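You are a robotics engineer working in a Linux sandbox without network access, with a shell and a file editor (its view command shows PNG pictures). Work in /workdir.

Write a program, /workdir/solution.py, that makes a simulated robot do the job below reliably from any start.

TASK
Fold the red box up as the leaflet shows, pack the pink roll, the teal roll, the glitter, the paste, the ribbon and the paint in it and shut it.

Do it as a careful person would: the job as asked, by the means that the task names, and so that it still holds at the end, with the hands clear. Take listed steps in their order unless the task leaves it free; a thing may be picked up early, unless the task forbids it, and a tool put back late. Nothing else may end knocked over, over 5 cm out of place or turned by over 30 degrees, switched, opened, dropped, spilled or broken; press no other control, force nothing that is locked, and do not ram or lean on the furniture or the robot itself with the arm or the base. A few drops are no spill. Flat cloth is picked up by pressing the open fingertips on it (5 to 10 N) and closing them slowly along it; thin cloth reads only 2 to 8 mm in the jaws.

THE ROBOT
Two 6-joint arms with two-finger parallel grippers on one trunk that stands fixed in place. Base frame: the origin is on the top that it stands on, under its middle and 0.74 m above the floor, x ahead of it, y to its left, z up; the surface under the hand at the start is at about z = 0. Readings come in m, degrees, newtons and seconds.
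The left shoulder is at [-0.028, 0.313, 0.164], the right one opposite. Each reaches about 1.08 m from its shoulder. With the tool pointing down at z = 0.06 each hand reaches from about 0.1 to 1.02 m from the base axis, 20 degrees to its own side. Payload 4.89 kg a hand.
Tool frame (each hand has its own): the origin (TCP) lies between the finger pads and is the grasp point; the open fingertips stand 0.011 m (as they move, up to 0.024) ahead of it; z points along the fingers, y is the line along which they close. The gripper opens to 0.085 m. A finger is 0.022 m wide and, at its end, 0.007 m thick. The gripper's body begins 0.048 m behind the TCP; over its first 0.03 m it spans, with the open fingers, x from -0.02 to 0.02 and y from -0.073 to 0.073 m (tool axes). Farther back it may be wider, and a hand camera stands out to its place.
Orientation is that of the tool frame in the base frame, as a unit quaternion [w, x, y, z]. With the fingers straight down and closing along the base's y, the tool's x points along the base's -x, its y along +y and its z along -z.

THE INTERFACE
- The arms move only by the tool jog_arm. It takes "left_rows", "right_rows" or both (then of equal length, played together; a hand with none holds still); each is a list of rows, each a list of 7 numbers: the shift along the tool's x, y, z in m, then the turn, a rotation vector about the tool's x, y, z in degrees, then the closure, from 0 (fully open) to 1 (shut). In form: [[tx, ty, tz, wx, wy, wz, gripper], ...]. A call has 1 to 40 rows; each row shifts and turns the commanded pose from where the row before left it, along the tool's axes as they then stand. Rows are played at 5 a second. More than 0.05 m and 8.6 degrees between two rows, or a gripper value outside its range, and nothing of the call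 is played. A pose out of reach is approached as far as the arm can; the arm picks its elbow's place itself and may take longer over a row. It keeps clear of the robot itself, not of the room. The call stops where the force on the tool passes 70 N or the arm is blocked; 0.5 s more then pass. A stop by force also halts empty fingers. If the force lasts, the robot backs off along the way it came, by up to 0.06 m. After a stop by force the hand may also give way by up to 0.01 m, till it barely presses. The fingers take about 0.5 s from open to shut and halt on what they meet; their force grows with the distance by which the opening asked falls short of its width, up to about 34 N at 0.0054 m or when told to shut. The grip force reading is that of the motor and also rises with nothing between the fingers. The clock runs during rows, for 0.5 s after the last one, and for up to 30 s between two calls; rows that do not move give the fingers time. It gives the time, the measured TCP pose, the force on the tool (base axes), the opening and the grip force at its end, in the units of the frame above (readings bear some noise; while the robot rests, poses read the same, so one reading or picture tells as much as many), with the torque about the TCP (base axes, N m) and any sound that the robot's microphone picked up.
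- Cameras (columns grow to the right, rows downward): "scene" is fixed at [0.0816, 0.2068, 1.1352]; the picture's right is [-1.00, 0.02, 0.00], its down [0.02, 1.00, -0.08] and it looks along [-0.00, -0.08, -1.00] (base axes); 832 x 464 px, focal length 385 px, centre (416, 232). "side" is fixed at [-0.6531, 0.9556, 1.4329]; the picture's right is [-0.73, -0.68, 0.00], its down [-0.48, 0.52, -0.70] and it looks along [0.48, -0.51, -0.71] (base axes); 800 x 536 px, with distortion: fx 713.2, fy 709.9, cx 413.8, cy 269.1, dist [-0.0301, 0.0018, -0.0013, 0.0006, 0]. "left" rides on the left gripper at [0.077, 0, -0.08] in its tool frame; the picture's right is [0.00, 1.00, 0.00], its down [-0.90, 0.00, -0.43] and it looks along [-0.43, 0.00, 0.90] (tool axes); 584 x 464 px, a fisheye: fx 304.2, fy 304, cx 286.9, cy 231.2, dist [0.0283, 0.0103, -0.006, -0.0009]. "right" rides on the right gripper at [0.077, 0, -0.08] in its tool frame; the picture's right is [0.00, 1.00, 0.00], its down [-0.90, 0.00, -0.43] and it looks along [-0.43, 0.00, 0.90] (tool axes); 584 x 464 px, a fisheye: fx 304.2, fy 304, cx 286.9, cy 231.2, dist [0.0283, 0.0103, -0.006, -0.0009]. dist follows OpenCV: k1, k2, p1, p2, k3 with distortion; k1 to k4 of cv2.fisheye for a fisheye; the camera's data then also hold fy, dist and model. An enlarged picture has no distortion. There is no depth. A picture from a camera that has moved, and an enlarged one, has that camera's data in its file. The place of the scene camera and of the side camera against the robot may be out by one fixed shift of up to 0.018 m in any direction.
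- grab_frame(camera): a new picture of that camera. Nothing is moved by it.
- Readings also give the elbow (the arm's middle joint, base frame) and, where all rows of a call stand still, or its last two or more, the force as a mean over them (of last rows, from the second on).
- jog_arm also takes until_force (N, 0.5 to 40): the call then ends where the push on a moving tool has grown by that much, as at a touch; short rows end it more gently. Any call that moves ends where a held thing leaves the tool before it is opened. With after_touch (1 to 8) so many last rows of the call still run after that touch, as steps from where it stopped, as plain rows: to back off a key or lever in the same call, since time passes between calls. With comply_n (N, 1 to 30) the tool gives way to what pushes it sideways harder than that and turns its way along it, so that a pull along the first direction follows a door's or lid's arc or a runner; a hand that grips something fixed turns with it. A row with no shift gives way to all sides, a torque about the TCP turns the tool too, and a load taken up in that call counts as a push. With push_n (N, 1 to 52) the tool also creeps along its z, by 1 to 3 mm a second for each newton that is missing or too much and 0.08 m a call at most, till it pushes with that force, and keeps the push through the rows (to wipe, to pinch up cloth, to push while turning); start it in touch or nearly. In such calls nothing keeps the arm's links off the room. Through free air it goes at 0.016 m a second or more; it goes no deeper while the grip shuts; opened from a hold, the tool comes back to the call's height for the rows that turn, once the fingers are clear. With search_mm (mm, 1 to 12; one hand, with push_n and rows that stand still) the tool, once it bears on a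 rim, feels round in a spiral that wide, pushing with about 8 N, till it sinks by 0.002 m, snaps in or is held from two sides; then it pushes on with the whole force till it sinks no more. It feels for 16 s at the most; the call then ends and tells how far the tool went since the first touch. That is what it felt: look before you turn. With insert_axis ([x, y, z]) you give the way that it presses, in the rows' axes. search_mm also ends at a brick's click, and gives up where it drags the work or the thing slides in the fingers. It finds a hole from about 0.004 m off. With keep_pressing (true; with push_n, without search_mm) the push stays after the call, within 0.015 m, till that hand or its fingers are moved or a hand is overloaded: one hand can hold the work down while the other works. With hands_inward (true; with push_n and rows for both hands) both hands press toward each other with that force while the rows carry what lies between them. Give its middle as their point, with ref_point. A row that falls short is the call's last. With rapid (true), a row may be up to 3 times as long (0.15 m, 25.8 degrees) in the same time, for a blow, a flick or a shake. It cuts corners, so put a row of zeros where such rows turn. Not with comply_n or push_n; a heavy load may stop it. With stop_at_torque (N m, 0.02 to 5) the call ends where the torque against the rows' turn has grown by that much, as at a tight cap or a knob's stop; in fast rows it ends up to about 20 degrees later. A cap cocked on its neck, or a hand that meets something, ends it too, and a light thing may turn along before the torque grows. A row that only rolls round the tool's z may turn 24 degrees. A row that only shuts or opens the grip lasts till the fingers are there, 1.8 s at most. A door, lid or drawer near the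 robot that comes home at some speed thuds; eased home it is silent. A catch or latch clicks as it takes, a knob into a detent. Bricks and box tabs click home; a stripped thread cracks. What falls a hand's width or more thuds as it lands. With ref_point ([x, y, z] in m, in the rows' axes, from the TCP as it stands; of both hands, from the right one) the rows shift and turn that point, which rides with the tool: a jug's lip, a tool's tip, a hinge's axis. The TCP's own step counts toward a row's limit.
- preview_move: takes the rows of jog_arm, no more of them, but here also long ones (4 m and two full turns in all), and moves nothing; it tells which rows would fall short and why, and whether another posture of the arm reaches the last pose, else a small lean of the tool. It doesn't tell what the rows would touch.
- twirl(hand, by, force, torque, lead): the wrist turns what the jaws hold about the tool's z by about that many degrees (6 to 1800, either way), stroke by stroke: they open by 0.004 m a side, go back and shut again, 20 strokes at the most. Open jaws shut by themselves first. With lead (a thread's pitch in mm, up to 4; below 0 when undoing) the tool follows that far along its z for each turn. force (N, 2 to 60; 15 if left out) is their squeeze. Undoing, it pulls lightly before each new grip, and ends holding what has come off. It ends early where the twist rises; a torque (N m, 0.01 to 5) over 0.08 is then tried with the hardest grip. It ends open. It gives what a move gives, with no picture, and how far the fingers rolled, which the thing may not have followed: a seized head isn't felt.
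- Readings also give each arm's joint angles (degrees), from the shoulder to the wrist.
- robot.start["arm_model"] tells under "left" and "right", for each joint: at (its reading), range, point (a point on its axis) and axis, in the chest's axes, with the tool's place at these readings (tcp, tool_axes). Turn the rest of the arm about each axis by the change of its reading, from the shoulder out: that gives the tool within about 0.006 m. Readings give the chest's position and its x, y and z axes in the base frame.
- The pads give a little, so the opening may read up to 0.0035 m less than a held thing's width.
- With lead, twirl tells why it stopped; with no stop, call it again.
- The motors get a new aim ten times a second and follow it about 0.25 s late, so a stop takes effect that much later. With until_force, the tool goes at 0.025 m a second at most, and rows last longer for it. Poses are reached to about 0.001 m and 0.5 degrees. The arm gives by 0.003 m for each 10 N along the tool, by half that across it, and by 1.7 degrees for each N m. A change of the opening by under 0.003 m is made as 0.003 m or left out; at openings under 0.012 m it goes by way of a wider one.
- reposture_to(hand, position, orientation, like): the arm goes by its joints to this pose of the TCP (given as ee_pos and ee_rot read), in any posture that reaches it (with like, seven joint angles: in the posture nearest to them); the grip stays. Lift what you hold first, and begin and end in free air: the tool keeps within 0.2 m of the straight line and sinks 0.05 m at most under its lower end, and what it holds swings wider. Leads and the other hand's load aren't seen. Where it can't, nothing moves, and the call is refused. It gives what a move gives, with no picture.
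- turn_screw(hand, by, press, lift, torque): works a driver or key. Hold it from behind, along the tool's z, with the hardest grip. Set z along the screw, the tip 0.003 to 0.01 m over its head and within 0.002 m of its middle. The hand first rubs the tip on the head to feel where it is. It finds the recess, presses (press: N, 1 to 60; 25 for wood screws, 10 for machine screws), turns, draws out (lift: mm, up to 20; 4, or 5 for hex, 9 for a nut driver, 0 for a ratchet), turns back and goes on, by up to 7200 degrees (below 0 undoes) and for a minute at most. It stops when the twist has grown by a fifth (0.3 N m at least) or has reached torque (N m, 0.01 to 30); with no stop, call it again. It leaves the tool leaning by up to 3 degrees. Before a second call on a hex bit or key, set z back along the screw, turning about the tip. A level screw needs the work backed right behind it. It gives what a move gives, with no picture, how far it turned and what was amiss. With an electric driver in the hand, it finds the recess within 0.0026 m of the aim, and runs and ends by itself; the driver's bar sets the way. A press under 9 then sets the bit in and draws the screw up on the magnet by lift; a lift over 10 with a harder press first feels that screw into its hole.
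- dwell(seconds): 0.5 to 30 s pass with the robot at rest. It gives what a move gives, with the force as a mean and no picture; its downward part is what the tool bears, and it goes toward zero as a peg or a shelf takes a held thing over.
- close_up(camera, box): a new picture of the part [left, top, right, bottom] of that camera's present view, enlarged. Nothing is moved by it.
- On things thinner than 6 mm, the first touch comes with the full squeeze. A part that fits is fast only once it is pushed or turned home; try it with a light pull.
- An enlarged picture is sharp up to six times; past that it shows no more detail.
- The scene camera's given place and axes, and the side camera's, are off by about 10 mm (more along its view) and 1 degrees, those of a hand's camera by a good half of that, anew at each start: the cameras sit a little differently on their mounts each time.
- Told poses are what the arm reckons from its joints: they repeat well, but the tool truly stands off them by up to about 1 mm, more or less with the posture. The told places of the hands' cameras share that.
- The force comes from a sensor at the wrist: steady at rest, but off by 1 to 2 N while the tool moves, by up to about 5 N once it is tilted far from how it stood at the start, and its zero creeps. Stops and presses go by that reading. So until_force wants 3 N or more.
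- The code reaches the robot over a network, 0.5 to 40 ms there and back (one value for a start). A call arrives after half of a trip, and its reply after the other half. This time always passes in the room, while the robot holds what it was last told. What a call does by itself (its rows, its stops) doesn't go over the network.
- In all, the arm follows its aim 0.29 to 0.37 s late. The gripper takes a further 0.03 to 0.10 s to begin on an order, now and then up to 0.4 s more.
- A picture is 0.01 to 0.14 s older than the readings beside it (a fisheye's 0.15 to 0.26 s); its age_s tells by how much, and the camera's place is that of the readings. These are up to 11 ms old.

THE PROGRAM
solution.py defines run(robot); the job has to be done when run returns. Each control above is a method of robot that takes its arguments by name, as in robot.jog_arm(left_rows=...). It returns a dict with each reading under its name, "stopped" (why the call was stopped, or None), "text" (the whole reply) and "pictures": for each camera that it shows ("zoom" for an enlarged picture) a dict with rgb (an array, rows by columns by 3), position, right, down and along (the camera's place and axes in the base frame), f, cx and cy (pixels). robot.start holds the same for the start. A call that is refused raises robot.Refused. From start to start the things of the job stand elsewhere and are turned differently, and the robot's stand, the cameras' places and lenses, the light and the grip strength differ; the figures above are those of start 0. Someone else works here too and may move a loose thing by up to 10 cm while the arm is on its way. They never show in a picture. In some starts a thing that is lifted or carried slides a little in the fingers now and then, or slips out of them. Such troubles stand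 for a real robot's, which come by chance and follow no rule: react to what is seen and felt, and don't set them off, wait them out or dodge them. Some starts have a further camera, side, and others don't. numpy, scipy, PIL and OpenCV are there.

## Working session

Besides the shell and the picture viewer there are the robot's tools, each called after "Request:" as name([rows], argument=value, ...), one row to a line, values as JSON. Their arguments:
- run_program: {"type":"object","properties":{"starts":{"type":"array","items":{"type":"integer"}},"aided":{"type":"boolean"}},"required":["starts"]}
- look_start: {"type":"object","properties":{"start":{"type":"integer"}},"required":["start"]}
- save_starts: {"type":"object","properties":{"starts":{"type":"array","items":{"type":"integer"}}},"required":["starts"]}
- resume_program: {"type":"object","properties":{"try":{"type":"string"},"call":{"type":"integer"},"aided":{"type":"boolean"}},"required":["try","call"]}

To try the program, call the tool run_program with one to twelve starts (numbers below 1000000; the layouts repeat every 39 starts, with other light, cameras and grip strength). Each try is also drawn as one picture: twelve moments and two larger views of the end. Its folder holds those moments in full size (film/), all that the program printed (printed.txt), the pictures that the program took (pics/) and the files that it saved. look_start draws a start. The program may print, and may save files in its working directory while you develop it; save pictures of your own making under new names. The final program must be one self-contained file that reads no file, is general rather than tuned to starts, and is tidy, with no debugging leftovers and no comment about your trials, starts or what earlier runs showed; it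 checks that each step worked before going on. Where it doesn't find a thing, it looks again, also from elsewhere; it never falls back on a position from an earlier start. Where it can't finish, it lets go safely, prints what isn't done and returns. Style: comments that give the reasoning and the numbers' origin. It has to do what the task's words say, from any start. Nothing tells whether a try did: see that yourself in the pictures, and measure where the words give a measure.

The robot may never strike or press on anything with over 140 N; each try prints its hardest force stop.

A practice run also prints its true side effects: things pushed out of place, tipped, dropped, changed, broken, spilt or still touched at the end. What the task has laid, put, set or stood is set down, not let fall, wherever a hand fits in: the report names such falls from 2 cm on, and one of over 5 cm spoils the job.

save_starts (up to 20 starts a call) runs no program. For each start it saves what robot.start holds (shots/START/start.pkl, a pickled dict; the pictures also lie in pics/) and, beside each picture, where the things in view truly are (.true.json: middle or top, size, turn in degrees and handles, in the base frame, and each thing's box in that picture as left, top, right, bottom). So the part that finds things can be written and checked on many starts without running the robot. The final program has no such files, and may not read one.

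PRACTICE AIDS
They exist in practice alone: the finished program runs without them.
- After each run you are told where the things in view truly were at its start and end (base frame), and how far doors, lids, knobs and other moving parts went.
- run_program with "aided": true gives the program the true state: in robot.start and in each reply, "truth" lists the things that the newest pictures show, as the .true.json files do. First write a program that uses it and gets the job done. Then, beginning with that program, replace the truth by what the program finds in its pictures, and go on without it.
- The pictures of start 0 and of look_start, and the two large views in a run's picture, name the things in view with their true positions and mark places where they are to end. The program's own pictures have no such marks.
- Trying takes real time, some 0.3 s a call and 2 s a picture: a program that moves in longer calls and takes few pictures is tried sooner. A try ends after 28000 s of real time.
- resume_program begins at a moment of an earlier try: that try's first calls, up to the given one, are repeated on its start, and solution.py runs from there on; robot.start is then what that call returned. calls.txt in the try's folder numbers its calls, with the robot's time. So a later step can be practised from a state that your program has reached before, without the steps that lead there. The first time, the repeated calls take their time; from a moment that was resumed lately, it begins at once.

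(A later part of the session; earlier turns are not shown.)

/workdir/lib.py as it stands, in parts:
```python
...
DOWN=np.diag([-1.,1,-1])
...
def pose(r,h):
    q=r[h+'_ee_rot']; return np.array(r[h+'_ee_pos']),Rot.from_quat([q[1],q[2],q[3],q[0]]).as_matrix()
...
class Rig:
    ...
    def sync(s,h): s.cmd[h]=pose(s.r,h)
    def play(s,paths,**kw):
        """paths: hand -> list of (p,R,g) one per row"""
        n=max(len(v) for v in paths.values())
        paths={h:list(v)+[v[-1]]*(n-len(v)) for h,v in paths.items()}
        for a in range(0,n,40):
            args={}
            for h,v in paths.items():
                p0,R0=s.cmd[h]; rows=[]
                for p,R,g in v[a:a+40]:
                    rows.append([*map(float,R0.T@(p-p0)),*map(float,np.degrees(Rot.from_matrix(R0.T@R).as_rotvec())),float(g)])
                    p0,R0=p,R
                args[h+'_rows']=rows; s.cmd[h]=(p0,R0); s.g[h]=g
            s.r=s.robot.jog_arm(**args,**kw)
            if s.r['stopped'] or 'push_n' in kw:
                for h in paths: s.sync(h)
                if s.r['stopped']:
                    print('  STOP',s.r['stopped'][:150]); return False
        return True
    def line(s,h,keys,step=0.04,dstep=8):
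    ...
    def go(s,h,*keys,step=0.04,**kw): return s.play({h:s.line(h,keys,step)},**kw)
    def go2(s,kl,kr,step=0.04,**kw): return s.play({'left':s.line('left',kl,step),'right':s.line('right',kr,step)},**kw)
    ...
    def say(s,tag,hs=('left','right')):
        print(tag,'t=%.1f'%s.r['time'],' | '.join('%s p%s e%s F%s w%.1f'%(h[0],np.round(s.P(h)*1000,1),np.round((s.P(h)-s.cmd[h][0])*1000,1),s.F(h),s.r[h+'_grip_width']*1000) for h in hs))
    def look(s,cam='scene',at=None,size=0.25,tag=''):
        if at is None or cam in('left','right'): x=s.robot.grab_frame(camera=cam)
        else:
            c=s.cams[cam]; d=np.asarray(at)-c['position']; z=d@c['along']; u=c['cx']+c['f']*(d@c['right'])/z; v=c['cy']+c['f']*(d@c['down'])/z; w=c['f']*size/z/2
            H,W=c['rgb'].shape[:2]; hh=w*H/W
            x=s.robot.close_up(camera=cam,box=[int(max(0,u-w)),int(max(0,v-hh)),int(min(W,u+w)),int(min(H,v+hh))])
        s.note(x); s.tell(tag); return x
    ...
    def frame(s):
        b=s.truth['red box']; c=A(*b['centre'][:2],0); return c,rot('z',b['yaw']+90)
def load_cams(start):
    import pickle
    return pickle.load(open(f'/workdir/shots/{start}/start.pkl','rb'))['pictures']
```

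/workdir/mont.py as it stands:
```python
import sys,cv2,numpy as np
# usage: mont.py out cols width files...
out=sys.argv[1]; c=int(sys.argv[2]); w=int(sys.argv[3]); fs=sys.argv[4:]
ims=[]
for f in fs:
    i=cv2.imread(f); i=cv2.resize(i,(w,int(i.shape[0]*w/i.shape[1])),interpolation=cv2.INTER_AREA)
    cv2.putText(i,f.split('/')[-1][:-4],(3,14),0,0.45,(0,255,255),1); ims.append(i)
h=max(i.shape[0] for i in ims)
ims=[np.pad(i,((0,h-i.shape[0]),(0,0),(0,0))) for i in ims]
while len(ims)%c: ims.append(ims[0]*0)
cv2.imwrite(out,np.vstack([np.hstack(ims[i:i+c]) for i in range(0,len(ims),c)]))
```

View /tmp/m.png

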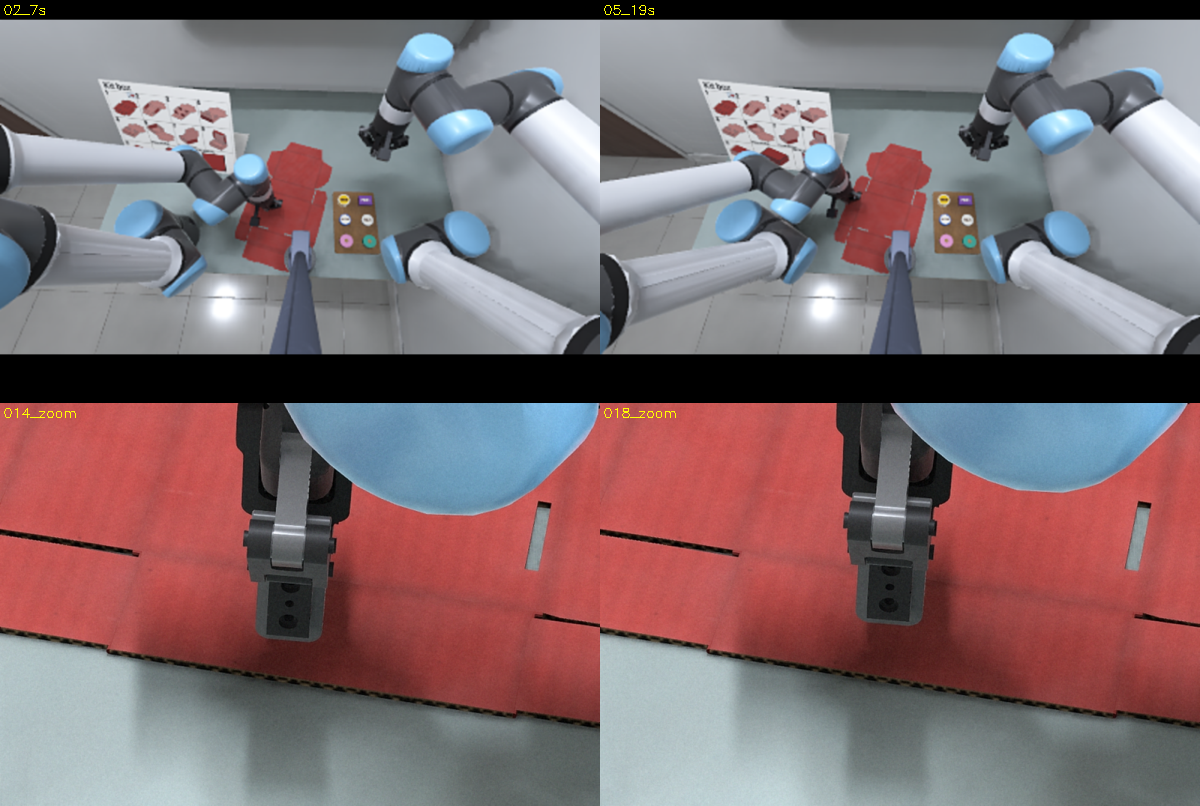

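```bash
cd /workdir; cat > cam.py <<'E'
import numpy as np,cv2,json,pickle
def project(c,P):
    d=np.asarray(P,float)-np.asarray(c['position']); x=d@np.asarray(c['right']); y=d@np.asarray(c['down']); z=d@np.asarray(c['along'])
    m=c.get('model'); f=c['f']; fy=c.get('fy',f)
    if m=='fisheye':
        r=np.hypot(x,y)+1e-12; t=np.arctan2(r,z); k=c['dist']; td=t*(1+k[0]*t**2+k[1]*t**4+k[2]*t**6+k[3]*t**8)
        a,b=x/r*td,y/r*td
    else:
        z=np.maximum(z,1e-3); a,b=x/z,y/z
        if m=='radial':
            k1,k2,p1,p2,k3=c['dist']; r2=a*a+b*b; s=1+k1*r2+k2*r2**2+k3*r2**3
            a,b=a*s+2*p1*a*b+p2*(r2+2*a*a),b*s+p1*(r2+2*b*b)+2*p2*a*b
    return np.stack([c['cx']+f*a,c['cy']+fy*b],-1)
def load(png):
    c=json.load(open(png[:-4]+'.json')); c['rgb']=cv2.imread(png)[:,:,::-1].copy(); return c
def rectify(c,x0,x1,y0,y1,z,res,frame=None):
    xs=np.arange(x1,x0,-res); ys=np.arange(y1,y0,-res)
    X,Y=np.meshgrid(xs,ys,indexing='ij'); P=np.stack([X,Y,X*0+z],-1)
    if frame is not None: P=P@frame[1].T+frame[0]
    uv=project(c,P).astype(np.float32)
    return cv2.remap(c['rgb'],uv[...,0],uv[...,1],cv2.INTER_LINEAR)
def grid(im,x1,y1,res,st=0.1):
    im=im[:,:,::-1].copy(); H,W=im.shape[:2]
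    for x in np.arange(-1,1.01,st):
        r=int(round((x1-x)/res))
        if 0<=r<H: cv2.line(im,(0,r),(W,r),(0,255,255),1); cv2.putText(im,'%.2f'%x,(2,r-2),0,0.4,(255,0,0),1)
        q=int(round((y1-x)/res))
        if 0<=q<W: cv2.line(im,(q,0),(q,H),(0,255,255),1); cv2.putText(im,'%.2f'%x,(q+2,10),0,0.4,(255,0,0),1)
    return im
E
python3 -c "
from cam import *
o=[]
for s in [1,10,23,29]:
    c=load(f'shots/{s}/pics/000_scene.png'); o.append(grid(rectify(c,-0.15,0.85,-0.8,0.8,0,0.002),0.85,0.8,0.002))
cv2.imwrite('/tmp/m.png',np.vstack([np.hstack(o[:2]),np.hstack(o[2:])]))
"
```

```text
(no output)
```

View /tmp/m.png

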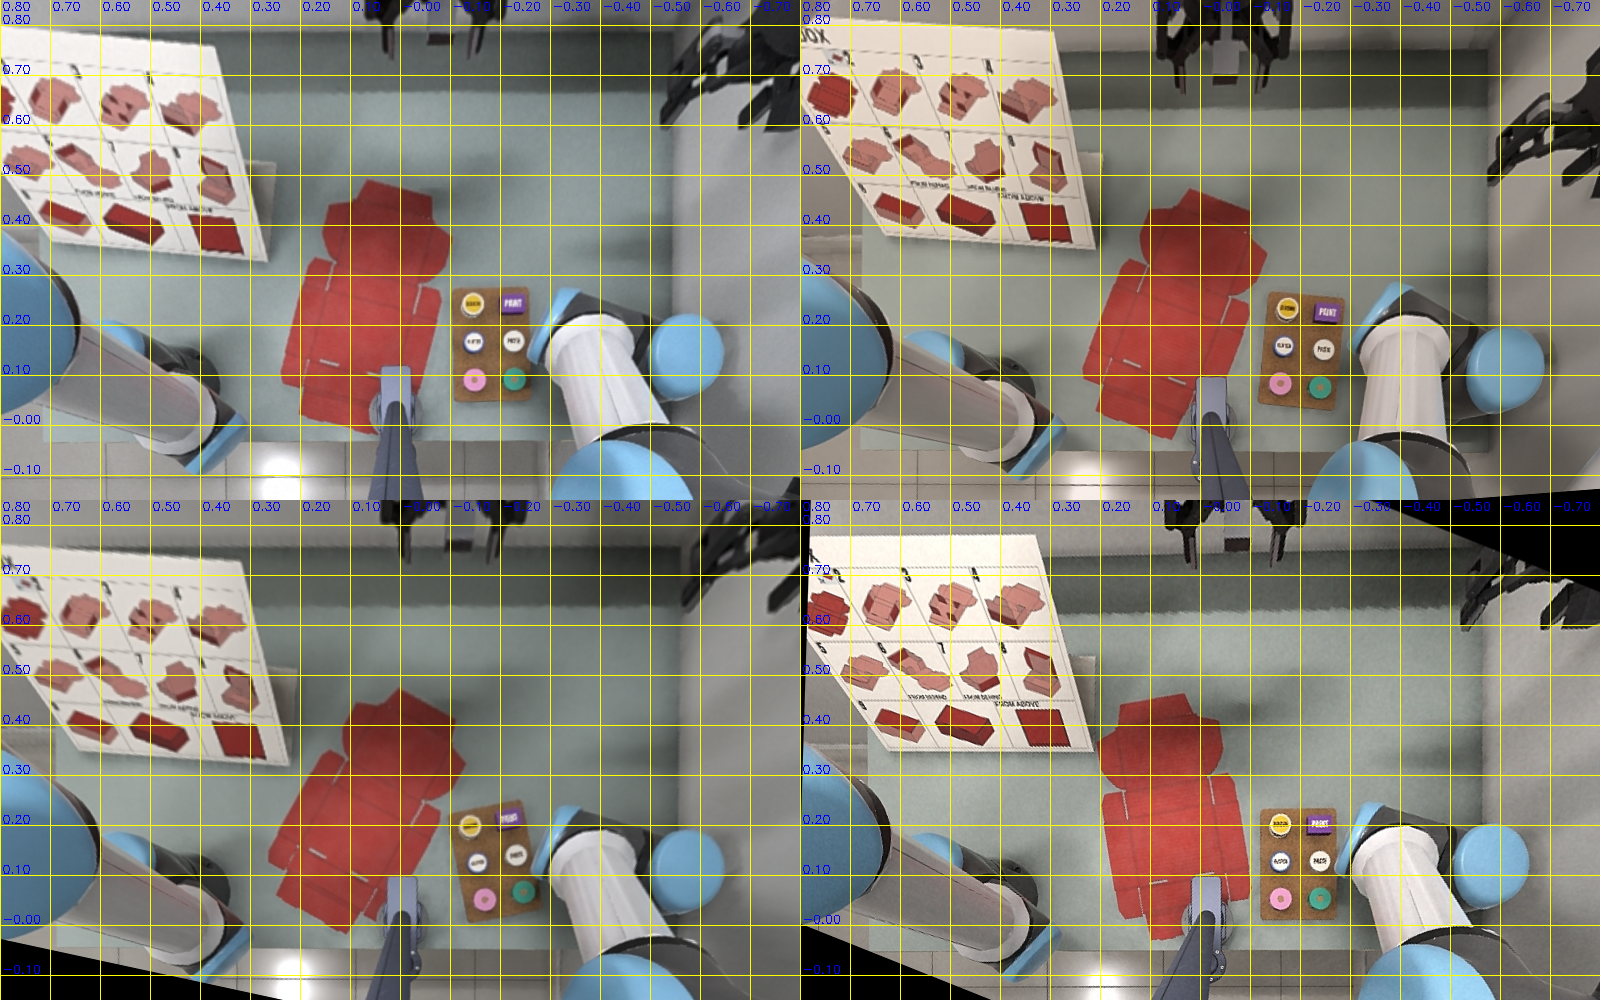

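```bash
cd /workdir; cat > kin.py <<'E'
import numpy as np
from scipy.spatial.transform import Rotation as Rot
# UR5e pair, mirrored. Work in "right arm" space; left arm mirrored in y.
M=np.diag([1.,-1,1])
L1,L2,OFF,D5,D6=0.425,0.392,0.134,0.1,0.242
BASE=np.array([0.06,-0.42,0.164])
def ik(h,p,R):
    """returns joint angles (6, deg) and the points of the arm; None if unreachable"""
    p=np.asarray(p,float)
    if h=='left': p=M@p; R=M@R@M
    z=R[:,2]; w=p-D6*z-BASE; d=np.hypot(w[0],w[1])
    if d<OFF+1e-4: return None
    q1=np.arctan2(w[1],w[0])-np.arcsin(OFF/d)
    f=np.array([np.cos(q1),np.sin(q1),0]); n=np.array([-f[1],f[0],0]); up=np.array([0,0,1.])
    a=np.cross(z,n); s5=np.linalg.norm(a); a/=s5      # from wrist 2 joint toward tool axis
    w1=w-D5*a-OFF*n; r,hh=w1@f,w1[2]; D=np.hypot(r,hh)
    c=(D*D-L1*L1-L2*L2)/(2*L1*L2)
    if abs(c)>1: return None
    q3=np.arccos(c); q2=np.arctan2(r,hh)-np.arctan2(L2*np.sin(q3),L1+L2*np.cos(q3))
    el=L1*(np.sin(q2)*f+np.cos(q2)*up)
    pitch=np.arctan2(a@f,a@up)
    q4=np.pi/2-(pitch-q2-q3-np.pi/2+np.pi/2)*1.0
    q4=np.degrees(q2+q3-pitch)+90
    q5=np.degrees(np.arctan2(s5,-(z@n)))
    x=R[:,0]; q6=np.degrees(np.arctan2(np.cross(-a,x)@z,-a@x))
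    q=np.array([np.degrees(q1),np.degrees(q2),np.degrees(q3),q4,q5,q6])
    B=BASE
    caps=[('base',B-[0,0,0.164],B+[0,0,0.02],0.065),('sh',B+0.04*n,B+0.16*n,0.06),('up',B+0.138*n,B+el+0.138*n,0.055),
          ('el',B+el+0.01*n,B+el+0.16*n,0.062),('fore',B+el+0.007*n,B+w1+0.007*n,0.042),
          ('w1',B+w1-0.015*n,B+w1+0.127*n,0.043),('w2',B+w1+OFF*n-0.015*a,B+w,0.043),('w3',B+w-0.015*z,B+w+0.1*z,0.043),
          ('body',p-0.14*z,p-0.085*z,0.04),('kn',p-0.065*z-0.045*R[:,1],p-0.065*z+0.045*R[:,1],0.02),
          ('cam',p-0.088*z+0.04*x,p-0.088*z+0.08*x,0.02)]
    if h=='left': caps=[(nm,M@u,M@v,r) for nm,u,v,r in caps]
    return q,caps
def segdist(p1,q1,p2,q2):
    d1,d2,r=q1-p1,q2-p2,p1-p2; a,e,f=d1@d1+1e-12,d2@d2+1e-12,d2@r; c=d1@r; b=d1@d2; den=a*e-b*b
    s=np.clip((b*f-c*e)/den,0,1) if den>1e-12 else 0.
    t=(b*s+f)/e
    if t<0: t=0; s=np.clip(-c/a,0,1)
    elif t>1: t=1; s=np.clip((b-c)/a,0,1)
    return np.linalg.norm(p1+d1*s-p2-d2*t)
A=lambda *a: np.array(a,float)
POST=[(A(0,0,0),A(0,0,0.05),0.055),(A(-0.03,0,0.1),A(0.05,0,0.1),0.04),(A(0,0,0.1),A(-0.1,0,0.8),0.035)]
def boxdist(P,lo,hi): return np.linalg.norm(np.maximum(0,np.maximum(lo-P,P-hi)),axis=-1).min()
def leafdist(P):
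    # wedge: face from (0.33,z0) to (0.46,0.27), back to 0.54; y>0.20
    dy=np.maximum(0,0.20-P[:,1]); n1=A(-0.27,0.10)/np.hypot(0.27,0.10)
    d=np.maximum.reduce([(P[:,0]-0.32)*n1[0]+P[:,2]*n1[1],P[:,2]-0.275,P[:,0]-0.55,0*dy])
    return np.hypot(d,dy).min()
def room(caps):
    out=[]
    for nm,u,v,r in caps[2:]:
        P=u+np.linspace(0,1,12)[:,None]*(v-u)
        out+=[(P[:,1].min()+0.575-r,nm+'/wallR'),(0.76-P[:,0].max()-r,nm+'/wallF'),(boxdist(P,A(0.52,-0.6,0.47),A(0.8,0.7,0.8))-r,nm+'/shelf'),(leafdist(P)-r,nm+'/leaf')]
        if nm not in('up','kn','body','cam'): out.append((P[:,2].min()-r,nm+'/table'))
        out+=[(segdist(u,v,a,b)-r-rr,nm+'/post') for a,b,rr in POST]
    d=dict((c[0],c) for c in caps)
    for a in('w1','w2','w3','body','cam','kn'):
        for b in('base','sh','up')+(('fore',) if a in('body','cam','kn') else ()):
            out.append((segdist(*d[a][1:3],*d[b][1:3])-d[a][3]-d[b][3],a+'/own '+b))
    return min(out)
def between(c1,c2):
    return min((segdist(u,v,a,b)-r-rr,n1+'/'+n2) for n1,u,v,r in c1 for n2,a,b,rr in c2)
if __name__=='__main__':
    import pickle
    from lib import pose,rot,DOWN
    np.set_printoptions(precision=3,suppress=True)
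    d=pickle.load(open('shots/0/start.pkl','rb'))
    for h in('left','right'):
        q,c=ik(h,*pose(d,h)); print(q,d[h+'_joint angles'],room(c))
    print(ik('left',[0.1605,0.0391,0.0499],rot('y',45)@DOWN)[0],'[37.9, 14.8, 0.0, 123.3, 99.8, 64.4, 29.0]')
    q,c=ik('right',[0.268,-0.1954,0.2585],rot('z',-12)@DOWN); print(q,room(c))
    q,c=ik('left',[0.196,0.2206,0.0389],rot('z',-15)@DOWN); print(q,room(c))
    for h in('left','right'):
        print(h)
        for x in np.arange(0.6,0.0,-0.05):
            print('%.2f'%x,' '.join('%4d'%(room(k[1])[0]*1000) if (k:=ik(h,[x,y,0.04],DOWN)) else '   .' for y in np.arange(0.3,-0.45,-0.05)))
        print('    ',' '.join('%4d'%round(y*100) for y in np.arange(0.3,-0.45,-0.05)))
E
python3 kin.py
```

```text
[39.444  5.774 83.384 89.159 90.    39.444] [39.5, 5.8, 0.0, 83.4, 89.2, 90.0, 39.5] (np.float64(0.07176126511951013), 'w1/shelf')
[-14.577 -36.603 119.021  82.529  90.029 -14.577] [-14.6, -36.6, 0.0, 119.0, 82.5, 90.0, -14.5] (np.float64(0.06346495717715621), 'w1/wallR')
[ 37.863  14.751 123.401  99.862 115.722  28.799] [37.9, 14.8, 0.0, 123.3, 99.8, 64.4, 29.0]
[ 21.238 -30.49  124.839  94.35   90.     33.238] (np.float64(0.024207895537724622), 'el/wallR')
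[ 21.981 -26.47  158.716 132.246  90.      6.981] (np.float64(0.030928186483214472), 'w2/own up')
left
0.60  -36  -36  -36  -36  -36  -36   -7   32   60   78   82   66   51    .    .
0.55  -43  -43  -43  -36  -36  -36  -20   27   64   86   97   91   86   72    .
0.50  -43  -43  -43  -36  -36  -36  -21   27   66   91  107  109  109   99    .
0.45  -43  -43  -43  -21  -36  -36  -21   28   68   96  109  105   96   88   73
0.40  -43  -43  -43  -14    1  -14  -17   29   75  104  100   87   76   66   59
0.35  -24  -24  -24  -10   35   22   12   40   86  103   86   71   57   46   37
0.30   22   22   22   35   57   57   46   63  101   96   77   59   42   27   15
0.25   18   41   68   79   95   72   63   72   98   95   73   51   30   11   -4
0.20  -20   15   45   79   65   30   15   30   65   97   72   47   22    0  -21
0.15  -44   -8   29   64   45    0  -25    0   45   59   75   47   19   -8  -34
0.10    .  -24   17   54   14   -9  -32   -9    9   20   51   50   20   -9  -40
0.05    .  -16   15   45   -4  -52  -55  -52  -28  -15   23   56   25   -6  -38
       30   25   20   15   10    5    0   -5  -10  -15  -20  -25  -30  -35  -40
right
0.60  -36  -36  -20   26   54   76   77   79   83   88   94  101   85   46    7
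0.55  -43  -43  -43  -14   34   84   95  100  107  109  109  109   85   47   10
0.50  -43  -43  -43  -14   34   84  109  109  109  109  109  109   86   49   14
0.45  -43  -43  -43  -14   34   84  109  109  109  109  109  107   86   51   19
0.40  -43  -43  -43  -14   34   84  109  109  109  109  109  104   87   54   25
0.35  -24  -24  -24  -10   35   85  109  109  109  109  101   98   87   59   35
0.30   22   22   22   35   57   98  109  109  109   98   86   71   51   37   31
0.25   30   51   69   79   95   72   63   72   98   78   65   41   18    2   -3
0.20   22   47   72   97   65   30   15   30   65   53   34   15  -20  -41  -80
0.15   19   47   75   59   45    0  -25    0   45   24   -8   -8  -44    .    .
0.10   20   50   51   20    9   -9  -32   -9   14   -3  -58  -63    .    .    .
0.05   25   56   23  -15  -28  -52  -55  -52   -4  -21  -99 -151    .    .    .
       30   25   20   15   10    5    0   -5  -10  -15  -20  -25  -30  -35  -40
```

```bash
cd /workdir; sed -i 's/P\[:,1\].min()+0.575-r/P[:,1].min()+0.55-r/; s/q5=np.degrees(np.arctan2(s5,-(z@n)))/q5=np.degrees(np.arctan2(s5,(z@n)))/' kin.py
python3 - <<'E'
s=open('/workdir/lib.py').read()
s=s.replace("        for a in range(0,n,40):\n","""        worst=(1,'')
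        for i in sorted(set(range(0,n,4))|{n-1}):
            ks={h:kin.ik(h,*(paths[h][i][:2] if h in paths else s.cmd[h])) for h in s.cmd}
            if any(k is None for k in ks.values()): print('  IK!'); continue
            for h in paths:
                d=kin.room(ks[h][1]); worst=min(worst,(d[0],h+' '+d[1]))
            worst=min(worst,kin.between(ks['left'][1],ks['right'][1]))
        if worst[0]<0.01: print('  near %.0f %s'%(worst[0]*1000,worst[1]))
        for a in range(0,n,40):
""").replace("np.set_printoptions","import kin\nnp.set_printoptions")
s=s.replace("""            if s.r['stopped'] or 'push_n' in kw:""","""            last=s.r['text'].split('\\n')[-1]
            if not last.startswith('head') and not s.r['stopped']: print('  NOTE',s.r['text'].split('head pan')[-1][22:300])
            if s.r['stopped'] or 'push_n' in kw:""")
s=s.replace("print('  STOP',s.r['stopped'][:150])","print('  STOP',s.r['stopped'][:90])")
open('/workdir/lib.py','w').write(s)
E
cat > solution.py <<'E'
import sys; sys.path.insert(0,'/workdir')
from lib import *
TIP=0.0236
def run(robot):
    g=Rig(robot); g.cams=load_cams(1); c,B=g.frame()
    W=lambda u,v,z: c+B@A(u,v,z)
    for pen,st in((0.002,0.004),(0.008,0.004),(0.008,0.02)):
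        g.go('left',(W(0.02,0,0.1),DOWN,1),(W(0.02,0,0.035),),(W(0.02,0,0.003+TIP-pen),None,None,0.005),(None,)); g.say('press',['left'])
        g.go('left',(g.cmd['left'][0]+A(0.06,-0.01,0),),step=st); g.say('drag',['left']); g.go('left',(g.cmd['left'][0]+A(0.0,0,0.1),))
        g.look('left'); c,B=g.frame()
    RL=B@DOWN
    g.go2([(W(0,0.16,0.10),RL,1)],[(A(0.42,-0.3,0.2),B@DOWN,1),(W(0.16,-0.04,0.1),),(W(0.16,-0.04,0.035),)])
    g.go('right',(W(0.16,-0.04,0.003+TIP-0.010),),(None,),step=0.004); g.say('hold')
    g.go('left',(W(0,0.06,0.05),),(W(0,0.06,0.003+TIP-0.002),None,None,0.005),(None,)); g.say('press')
    g.go('left',(W(0.02,0.06,0.003+TIP-0.002),None,None,0.005)); g.say('slide card')
    g.go('left',(W(0.0,0.06,0.003+TIP-0.002),None,None,0.005)); g.say('slide card')
    g.go('left',(W(0.0,0.06,0.04),),(W(0.0,0.16,0.04),),(W(0,0.16,TIP-0.002),None,None,0.005),(None,)); g.say('table')
    g.go('left',(W(0.02,0.16,TIP-0.002),None,None,0.005)); g.say('slide table')
    g.go('left',(W(0.0,0.16,TIP-0.002),None,None,0.005)); g.say('slide table')
    g.go('left',(W(0.0,0.16,TIP+0.0007),),(None,)); g.say('hover')
    g.go('left',(W(0.0,0.13,TIP+0.0007),),step=0.002,until_force=4); g.say('edge')
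    g.look('side',W(0,0.12,0.02),0.2)
    p=B.T@(g.cmd['left'][0]-c); print(p)
    L=0.051
    for a in [0,3,6,10,15,20,30,40]:
        r=L-0.0015
        q=A(p[0],p[1]-L+r*np.cos(np.radians(a)),p[2]+r*np.sin(np.radians(a)))
        g.go('left',(c+B@q,),(None,),(None,),step=0.003); g.say('arc%d'%a)
        if a in(6,15,40): g.look('side',W(0,0.12,0.02),0.2); g.look('left')
E
```

```text
(no output)
```

Request:
run_program(starts=[1], aided=true)

```text
start 1: the program ran to its end; ended at 51 s after 37 calls; force stops 3, the hardest at 70 N; side effects: kit box lid is still touched; picture: runs/007_start1/film.png
truly, at the start (base frame, m): red box middle [0.154, 0.068, 0.002], turned -105.0 degrees; roll middle [0.065, -0.15, 0.017], turned -89.0 degrees; red box inside top [0.156, 0.067, 0.003], turned -105.0 degrees; roll middle [0.066, -0.226, 0.017], turned -89.0 degrees; glitter middle [0.137, -0.149, 0.018], turned -89.0 degrees; paste middle [0.138, -0.225, 0.018], turned -89.0 degrees; ribbon middle [0.209, -0.148, 0.017], turned -89.0 degrees; paint middle [0.21, -0.224, 0.017], turned -89.0 degrees; red box lid flap middle [0.422, -0.003, 0.002], turned to 0.0 degrees (shut 90.0, open 0.0); red box lid middle [0.337, 0.019, 0.002], turned to 0.0 degrees (shut 90.0, open 0.0); red box right lid wing middle [0.314, -0.08, 0.002], turned to 0.0 degrees (shut 90.0, open 0.0); red box left lid wing middle [0.366, 0.116, 0.002], turned to 0.0 degrees (shut 90.0, open 0.0); red box back wall middle [0.248, 0.043, 0.002], turned to -0.0 degrees (shut 90.0, open 0.0); red box right back ear middle [0.219, -0.065, 0.002], turned to 0.0 degrees (shut 90.0, open 0.0); red box left back ear middle [0.277, 0.151, 0.002], turned to 0.0 degrees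 (shut 90.0, open 0.0); board of kit goods middle [0.137, -0.187, 0.004], turned -89.0 degrees
truly, at the end (base frame, m): red box middle [0.203, 0.041, 0.002], turned -102.0 degrees; roll middle [0.065, -0.15, 0.017], turned -89.0 degrees; red box inside top [0.205, 0.04, 0.003], turned -102.0 degrees; roll middle [0.066, -0.226, 0.017], turned -89.0 degrees; glitter middle [0.137, -0.149, 0.018], turned -89.0 degrees; paste middle [0.138, -0.225, 0.018], turned -89.0 degrees; ribbon middle [0.209, -0.148, 0.017], turned -89.0 degrees; paint middle [0.21, -0.224, 0.017], turned -89.0 degrees; red box lid middle [0.389, 0.002, 0.002], turned to 0.0 degrees (shut 90.0, open 0.0); red box left side middle [0.227, 0.15, 0.002], turned to 0.2 degrees (shut 90.0, open 0.0); red box back wall middle [0.299, 0.021, 0.002], turned to -0.0 degrees (shut 90.0, open 0.0); red box right lid wing middle [0.371, -0.098, 0.002], turned to 0.4 degrees (shut 90.0, open 0.0); red box right back ear middle [0.275, -0.089, 0.002], turned to 0.2 degrees (shut 90.0, open 0.0); red box left back ear middle [0.321, 0.13, 0.002], turned to 0.2 degrees (shut 90.0, open 0.0); red box left front ear middle [0.131, 0.17, 0.002], turned to 0.0 degrees (shut 90.0, open 0.0); red box lid flap middle [0.474, -0.016, 0.002], turned to 0.1 degrees (shut 90.0, open 0.0)
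truly, parts that move: red box lid flap turns from 90 (shut) to 0 (open) degrees: 0 at the start, 0 to 0.1 on the way, 0.1 at the end; red box lid turns from 90 (shut) to 0 (open) degrees: 0 at the start, 0 to 0.1 on the way, 0 at the end; red box right lid wing turns from 90 (shut) to 0 (open) degrees: 0 at the start, 0 to 0.4 on the way, 0.4 at the end; red box left lid wing turns from 90 (shut) to 0 (open) degrees: 0 at the start, 0 to 0 on the way, 0 at the end; red box back wall turns from 90 (shut) to 0 (open) degrees: -0 at the start, -0.1 to 0.1 on the way, -0 at the end; red box right back ear turns from 90 (shut) to 0 (open) degrees: 0 at the start, 0 to 0.2 on the way, 0.2 at the end; red box left back ear turns from 90 (shut) to 0 (open) degrees: 0 at the start, 0 to 0.2 on the way, 0.2 at the end; red box right side turns from 90 (shut) to 0 (open) degrees: 0 at the start, 0 to 0.2 on the way, 0.2 at the end
.4] e[ 0.9  0.3 10.8] F[ 0.5 -0.7  2. ] w0.0
  NOTE ops so far: 3, the hardest at 70 N
hover t=35.8 l p[248.1 210.3  23.8] e[-0.3 -0.2 -0.5] F[0.4 0.3 0.7] w0.0 | r p[352.1 -23.7  27.4] e[ 0.9  0.3 10.8] F[ 0.3 -0.6  1.9] w0.0
  NOTE ops so far: 3, the hardest at 70 N
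edge t=39.4 l p[240.5 181.5  23.9] e[-0.1 -0.1 -0.4] F[0.1 1.5 0.1] w0.0 | r p[351.9 -23.8  27.4] e[ 0.7  0.2 10.8] F[-0.2 -1.2  2.1] w0.0
  T  box [0.204, 0.042, 0.002] -12.0 tilt 0 Fl=0 Lid=0 Rw=0 B=-0 Rb=0 Lb=0 Ls=0 Lf=0
[-0.      0.13    0.0243]
  NOTE ops so far: 3, the hardest at 70 N
arc0 t=40.7 l p[240.2 180.8  24. ] e[-0.1  0.7 -0.3] F[-0.2  1.5  0.2] w0.0 | r p[352.  -23.8  27.4] e[ 0.8  0.2 10.8] F[ 0.1 -1.3  1.9] w0.0
  NOTE ops so far: 3, the hardest at 70 N
arc3 t=42.0 l p[240.4 179.6  27. ] e[ 0.2 -0.5  0.1] F[ 0.4 -0.3 -0.1] w0.0 | r p[351.9 -23.8  27.4] e[ 0.7  0.2 10.8] F[-0.2 -0.8  2. ] w0.0
  NOTE ops so far: 3, the hardest at 70 N
arc6 t=43.2 l p[240.4 179.9  29.3] e[ 0.2  0.  -0.2] F[-0.2 -0.1 -0.1] w0.0 | r p[351.9 -23.8  27.4] e[ 0.7  0.2 10.8] F[-0.2 -0.4  1.9] w0.0
  T  box [0.203, 0.041, 0.002] -12.0 tilt 0 Fl=0 Lid=0 Rw=0 B=-0 Rb=0 Lb=0 Ls=0 Lf=0
  T  box [0.203, 0.041, 0.002] -12.0 tilt 0 Fl=0 Lid=0 Rw=0 B=-0 Rb=0 Lb=0 Ls=0 Lf=0
  NOTE ops so far: 3, the hardest at 70 N
arc10 t=44.8 l p[240.5 179.9  32.3] e[ 0.4  0.5 -0.6] F[-0.2  0.6 -0.4] w0.0 | r p[351.9 -23.7  27.4] e[ 0.7  0.3 10.8] F[-0.4 -1.   1.9] w0.0
  NOTE ops so far: 3, the hardest at 70 N
arc15 t=46.2 l p[239.9 178.8  37.5] e[0.1 0.3 0.4] F[ 0.3 -0.1 -0.3] w0.0 | r p[351.9 -23.7  27.4] e[ 0.7  0.3 10.8] F[-0.2 -0.9  1.8] w0.0
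  T  box [0.203, 0.041, 0.002] -12.0 tilt 0 Fl=0 Lid=0 Rw=0 B=-0 Rb=0 Lb=0 Ls=0 Lf=0
  T  box [0.203, 0.041, 0.002] -12.0 tilt 0 Fl=0 Lid=0 Rw=0 B=-0 Rb=0 Lb=0 Ls=0 Lf=0
  NOTE ops so far: 3, the hardest at 70 N
arc20 t=47.8 l p[240.  177.8  41.7] e[0.5 0.6 0.5] F[ 0.6 -0.4 -0.3] w0.0 | r p[351.9 -23.7  27.4] e[ 0.7  0.3 10.8] F[-0.5 -0.8  2. ] w0.0
  NOTE ops so far: 3, the hardest at 70 N
arc30 t=49.4 l p[238.7 174.5  48.9] e[ 0.2  0.8 -0.1] F[ 0.2  0.3 -0.3] w0.0 | r p[351.9 -23.7  27.4] e[ 0.7  0.3 10.8] F[-0.3 -0.8  1.8] w0.0
  NOTE ops so far: 3, the hardest at 70 N
arc40 t=51.0 l p[236.8 169.5  56.1] e[-0.5  0.6 -0. ] F[ 0.2  0.7 -0.1] w0.0 | r p[351.9 -23.7  27.4] e[ 0.7  0.3 10.8] F[-0.3 -0.8  1.8] w0.0
  T  box [0.203, 0.041, 0.002] -12.0 tilt 0 Fl=0 Lid=0 Rw=0 B=-0 Rb=0 Lb=0 Ls=0 Lf=0
  T  box [0.203, 0.041, 0.002] -12.0 tilt 0 Fl=0 Lid=0 Rw=0 B=-0 Rb=0 Lb=0 Ls=0 Lf=0
```

```bash
cd /workdir; d=$(ls -d runs/* | tail -1); head -24 $d/printed.txt | cut -c1-200; python3 mont.py /tmp/m.png 2 600 $(ls $d/pics/*zoom.png)
```

```text
press t=3.7 l p[173.6  62.5  26.7] e[ 0.3 -0.3  2.1] F[-0.6  0.7  7. ] w0.0
drag t=7.6 l p[233.6  52.1  26.3] e[ 0.3 -0.7  1.7] F[-3.7  1.   8.3] w0.0
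  T  box [0.19, 0.059, 0.002] -15.0 tilt 0 Lid=-0 B=0 Rb=0 Lb=0 Ls=0 Rs=0 F=0 T=0
press t=11.1 l p[210.2  53.6  26.1] e[ 0.9 -0.2  7.5] F[-3.5  4.3 24.5] w0.0
  STOP stopped in row 7 (left hand): the force on the tool passed its limit at 70 N (the readings
drag t=12.9 l p[227.5  50.   27.1] e[0. 0. 0.] F[0.2 0.3 0.3] w0.0
  NOTE ops so far: 1, the hardest at 70 N
  T  box [0.206, 0.056, 0.002] -15.0 tilt 0 B=0 Rb=0 Lb=0 Ls=0 Rs=0 F=0 T=0 Lf=-0
  NOTE ops so far: 1, the hardest at 70 N
press t=16.5 l p[225.5  50.1  26.2] e[ 0.2 -0.7  7.6] F[-4.8  5.6 27.2] w0.0
  STOP stopped in row 2 (left hand): the force on the tool passed its limit at 70 N (the readings
drag t=17.4 l p[226.7  49.7  26.6] e[0. 0. 0.] F[ 0.7 -0.7  1.8] w0.0
  NOTE ops so far: 2, the hardest at 70 N
  T  box [0.207, 0.056, 0.002] -15.0 tilt 0 B=0 Rb=0 Lb=0 Ls=0 Rs=0 F=0 T=0 Lf=-0
  NOTE ops so far: 2, the hardest at 70 N
  NOTE ops so far: 2, the hardest at 70 N
hold t=24.2 l p[248.3 210.8  99.6] e[-0.1  0.3 -0.4] F[0.  0.1 0.2] w0.0 | r p[351.8 -23.8  26.9] e[ 0.6  0.2 10.3] F[-6.1 -5.4 27.4] w0.0
  NOTE ops so far: 2, the hardest at 70 N
press t=26.8 l p[222.6 114.5  26.5] e[0.1 0.5 1.9] F[-1.6  1.6  7.2] w0.0 | r p[351.8 -23.7  26.9] e[ 0.6  0.3 10.3] F[-6.2 -5.4 27.6] w0.0
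  NOTE ops so far: 2, the hardest at 70 N
slide card t=28.3 l p[241.8 109.2  26.6] e[-0.   0.4  2. ] F[-2.   0.9  7. ] w0.0 | r p[351.9 -23.7  26.9] e[ 0.7  0.3 10.3] F[-5.7 -5.1 27.3] w0.0
  NOTE ops so far: 2, the hardest at 70 N
slide card t=29.7 l p[225.4 113.3  26.7] e[ 2.9 -0.7  2.1] F[ 5.  -1.4  7.8] w0.0 | r p[351.9 -23.7  26.9] e[ 0.7  0.3 10.3] F[-5.8 -5.2 27.8] w0.0
  NOTE ops so far: 2, the hardest at 70 N
```

```bash
cd /workdir; d=$(ls -d runs/* | tail -1); grep -v NOTE $d/printed.txt | sed -n 17,25p | cut -c1-200
```

```text
  STOP stopped in row 4 (left hand): the force on the tool passed its limit at 70 N (the readings
slide table t=33.5 l p[259.8 207.9  23.7] e[0. 0. 0.] F[1.4 0.1 2.1] w0.0 | r p[352.1 -23.7  27.4] e[ 0.9  0.3 10.8] F[-0.2 -0.7  3.3] w0.0
slide table t=34.7 l p[249.7 210.3  23.9] e[ 1.3 -0.2  2.3] F[3.7 0.  6. ] w0.0 | r p[352.1 -23.7  27.4] e[ 0.9  0.3 10.8] F[ 0.5 -0.7  2. ] w0.0
hover t=35.8 l p[248.1 210.3  23.8] e[-0.3 -0.2 -0.5] F[0.4 0.3 0.7] w0.0 | r p[352.1 -23.7  27.4] e[ 0.9  0.3 10.8] F[ 0.3 -0.6  1.9] w0.0
edge t=39.4 l p[240.5 181.5  23.9] e[-0.1 -0.1 -0.4] F[0.1 1.5 0.1] w0.0 | r p[351.9 -23.8  27.4] e[ 0.7  0.2 10.8] F[-0.2 -1.2  2.1] w0.0
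  T  box [0.204, 0.042, 0.002] -12.0 tilt 0 Fl=0 Lid=0 Rw=0 B=-0 Rb=0 Lb=0 Ls=0 Lf=0
[-0.      0.13    0.0243]
arc0 t=40.7 l p[240.2 180.8  24. ] e[-0.1  0.7 -0.3] F[-0.2  1.5  0.2] w0.0 | r p[352.  -23.8  27.4] e[ 0.8  0.2 10.8] F[ 0.1 -1.3  1.9] w0.0
arc3 t=42.0 l p[240.4 179.6  27. ] e[ 0.2 -0.5  0.1] F[ 0.4 -0.3 -0.1] w0.0 | r p[351.9 -23.8  27.4] e[ 0.7  0.2 10.8] F[-0.2 -0.8  2. ] w0.0
```

View /tmp/m.png

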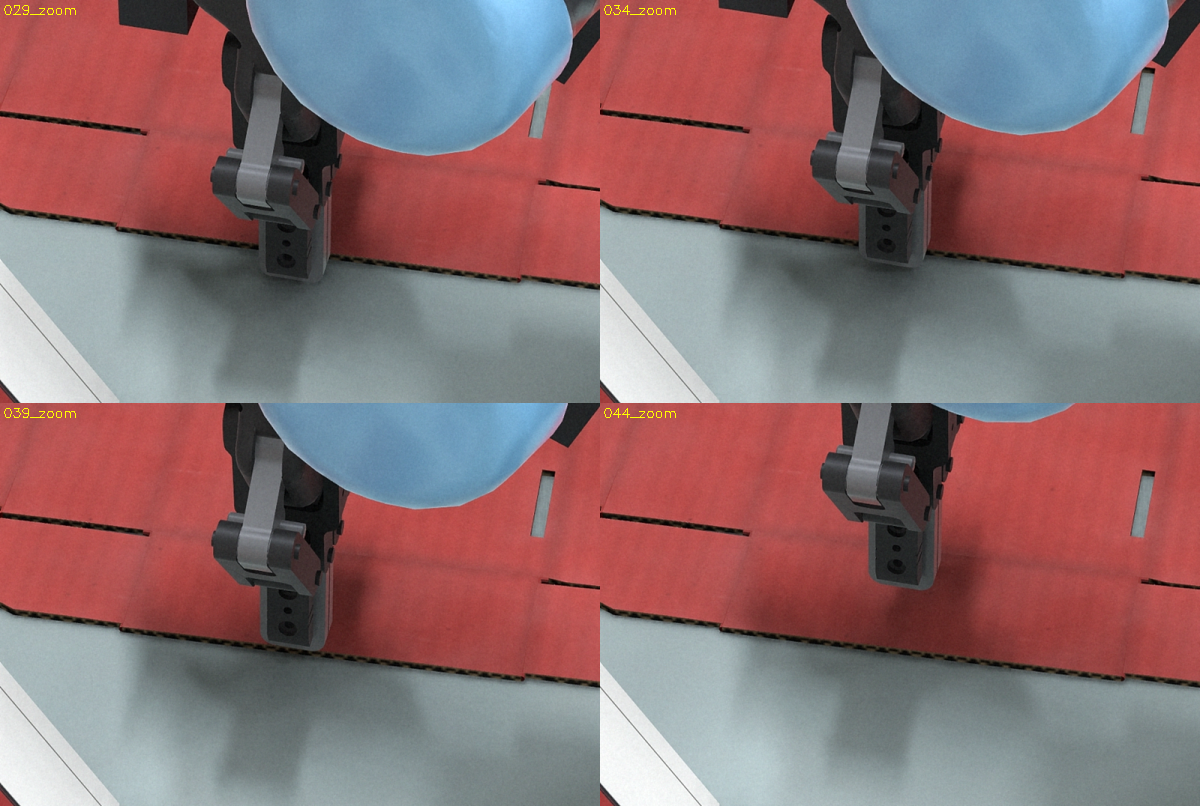

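```bash
cd /workdir; python3 - <<'E'
s=open('/workdir/lib.py').read()
s=s.replace("""            last=s.r['text'].split('\\n')[-1]
            if not last.startswith('head') and not s.r['stopped']: print('  NOTE',s.r['text'].split('head pan')[-1][22:300])
""","""            ex=[l for l in s.r['text'].split('head pan')[-1].split('\\n')[1:] if not l.startswith(('force stops','stopped in'))]
            if ex: print('  NOTE',' / '.join(ex)[:260])
""")
s=s.replace("for h in paths: s.sync(h)","for h in (s.cmd if 'limit' in (s.r['stopped'] or '') else paths): s.sync(h)")
open('/workdir/lib.py','w').write(s)
E
cat > solution.py <<'E'
import sys; sys.path.insert(0,'/workdir')
from lib import *
TIP=0.0236
def run(robot):
    g=Rig(robot); g.cams=load_cams(1); c,B=g.frame()
    W=lambda u,v,z: c+B@A(u,v,z)
    for pen,st in((0.0007,0.004),(0.0007,0.015)):
        g.go('left',(W(0.02,0,0.1),DOWN,1),(W(0.02,0,0.035),),(W(0.02,0,0.003+TIP-pen),None,None,0.005),(None,)); g.say('press',['left'])
        g.go('left',(g.cmd['left'][0]+A(0.06,-0.01,0),),step=st); g.say('drag',['left']); g.go('left',(g.cmd['left'][0]+A(0.0,0,0.1),))
        g.look('left'); c,B=g.frame()
    RL=B@DOWN
    g.go2([(W(0,0.16,0.10),RL,1)],[(A(0.42,-0.3,0.2),B@DOWN,1),(W(0.16,-0.04,0.1),),(W(0.16,-0.04,0.035),)])
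    g.go('right',(W(0.16,-0.04,0.003+TIP-0.010),),(None,),step=0.004); g.say('hold')
    g.go('left',(W(0.0,0.155,0.04),),(W(0.0,0.155,TIP+0.0009),None,None,0.005),(None,)); g.say('hover')
    g.go('left',(W(0.0,0.14,TIP+0.0009),),step=0.001,until_force=3); g.say('edge')
    g.look('side',W(0,0.12,0.02),0.2)
    p=B.T@(g.cmd['left'][0]-c); print(p)
    L=0.051
    for a in [0,2,4,6,10,15,20,30,40]:
        r=L-0.0012
        q=A(p[0],p[1]-L+r*np.cos(np.radians(a)),p[2]+r*np.sin(np.radians(a)))
        g.go('left',(c+B@q,),(None,),(None,),step=0.003); g.say('arc%d'%a)
        if a in(6,15,40): g.look('side',W(0,0.12,0.02),0.2); g.look('left')
E
```

```text
(no output)
```

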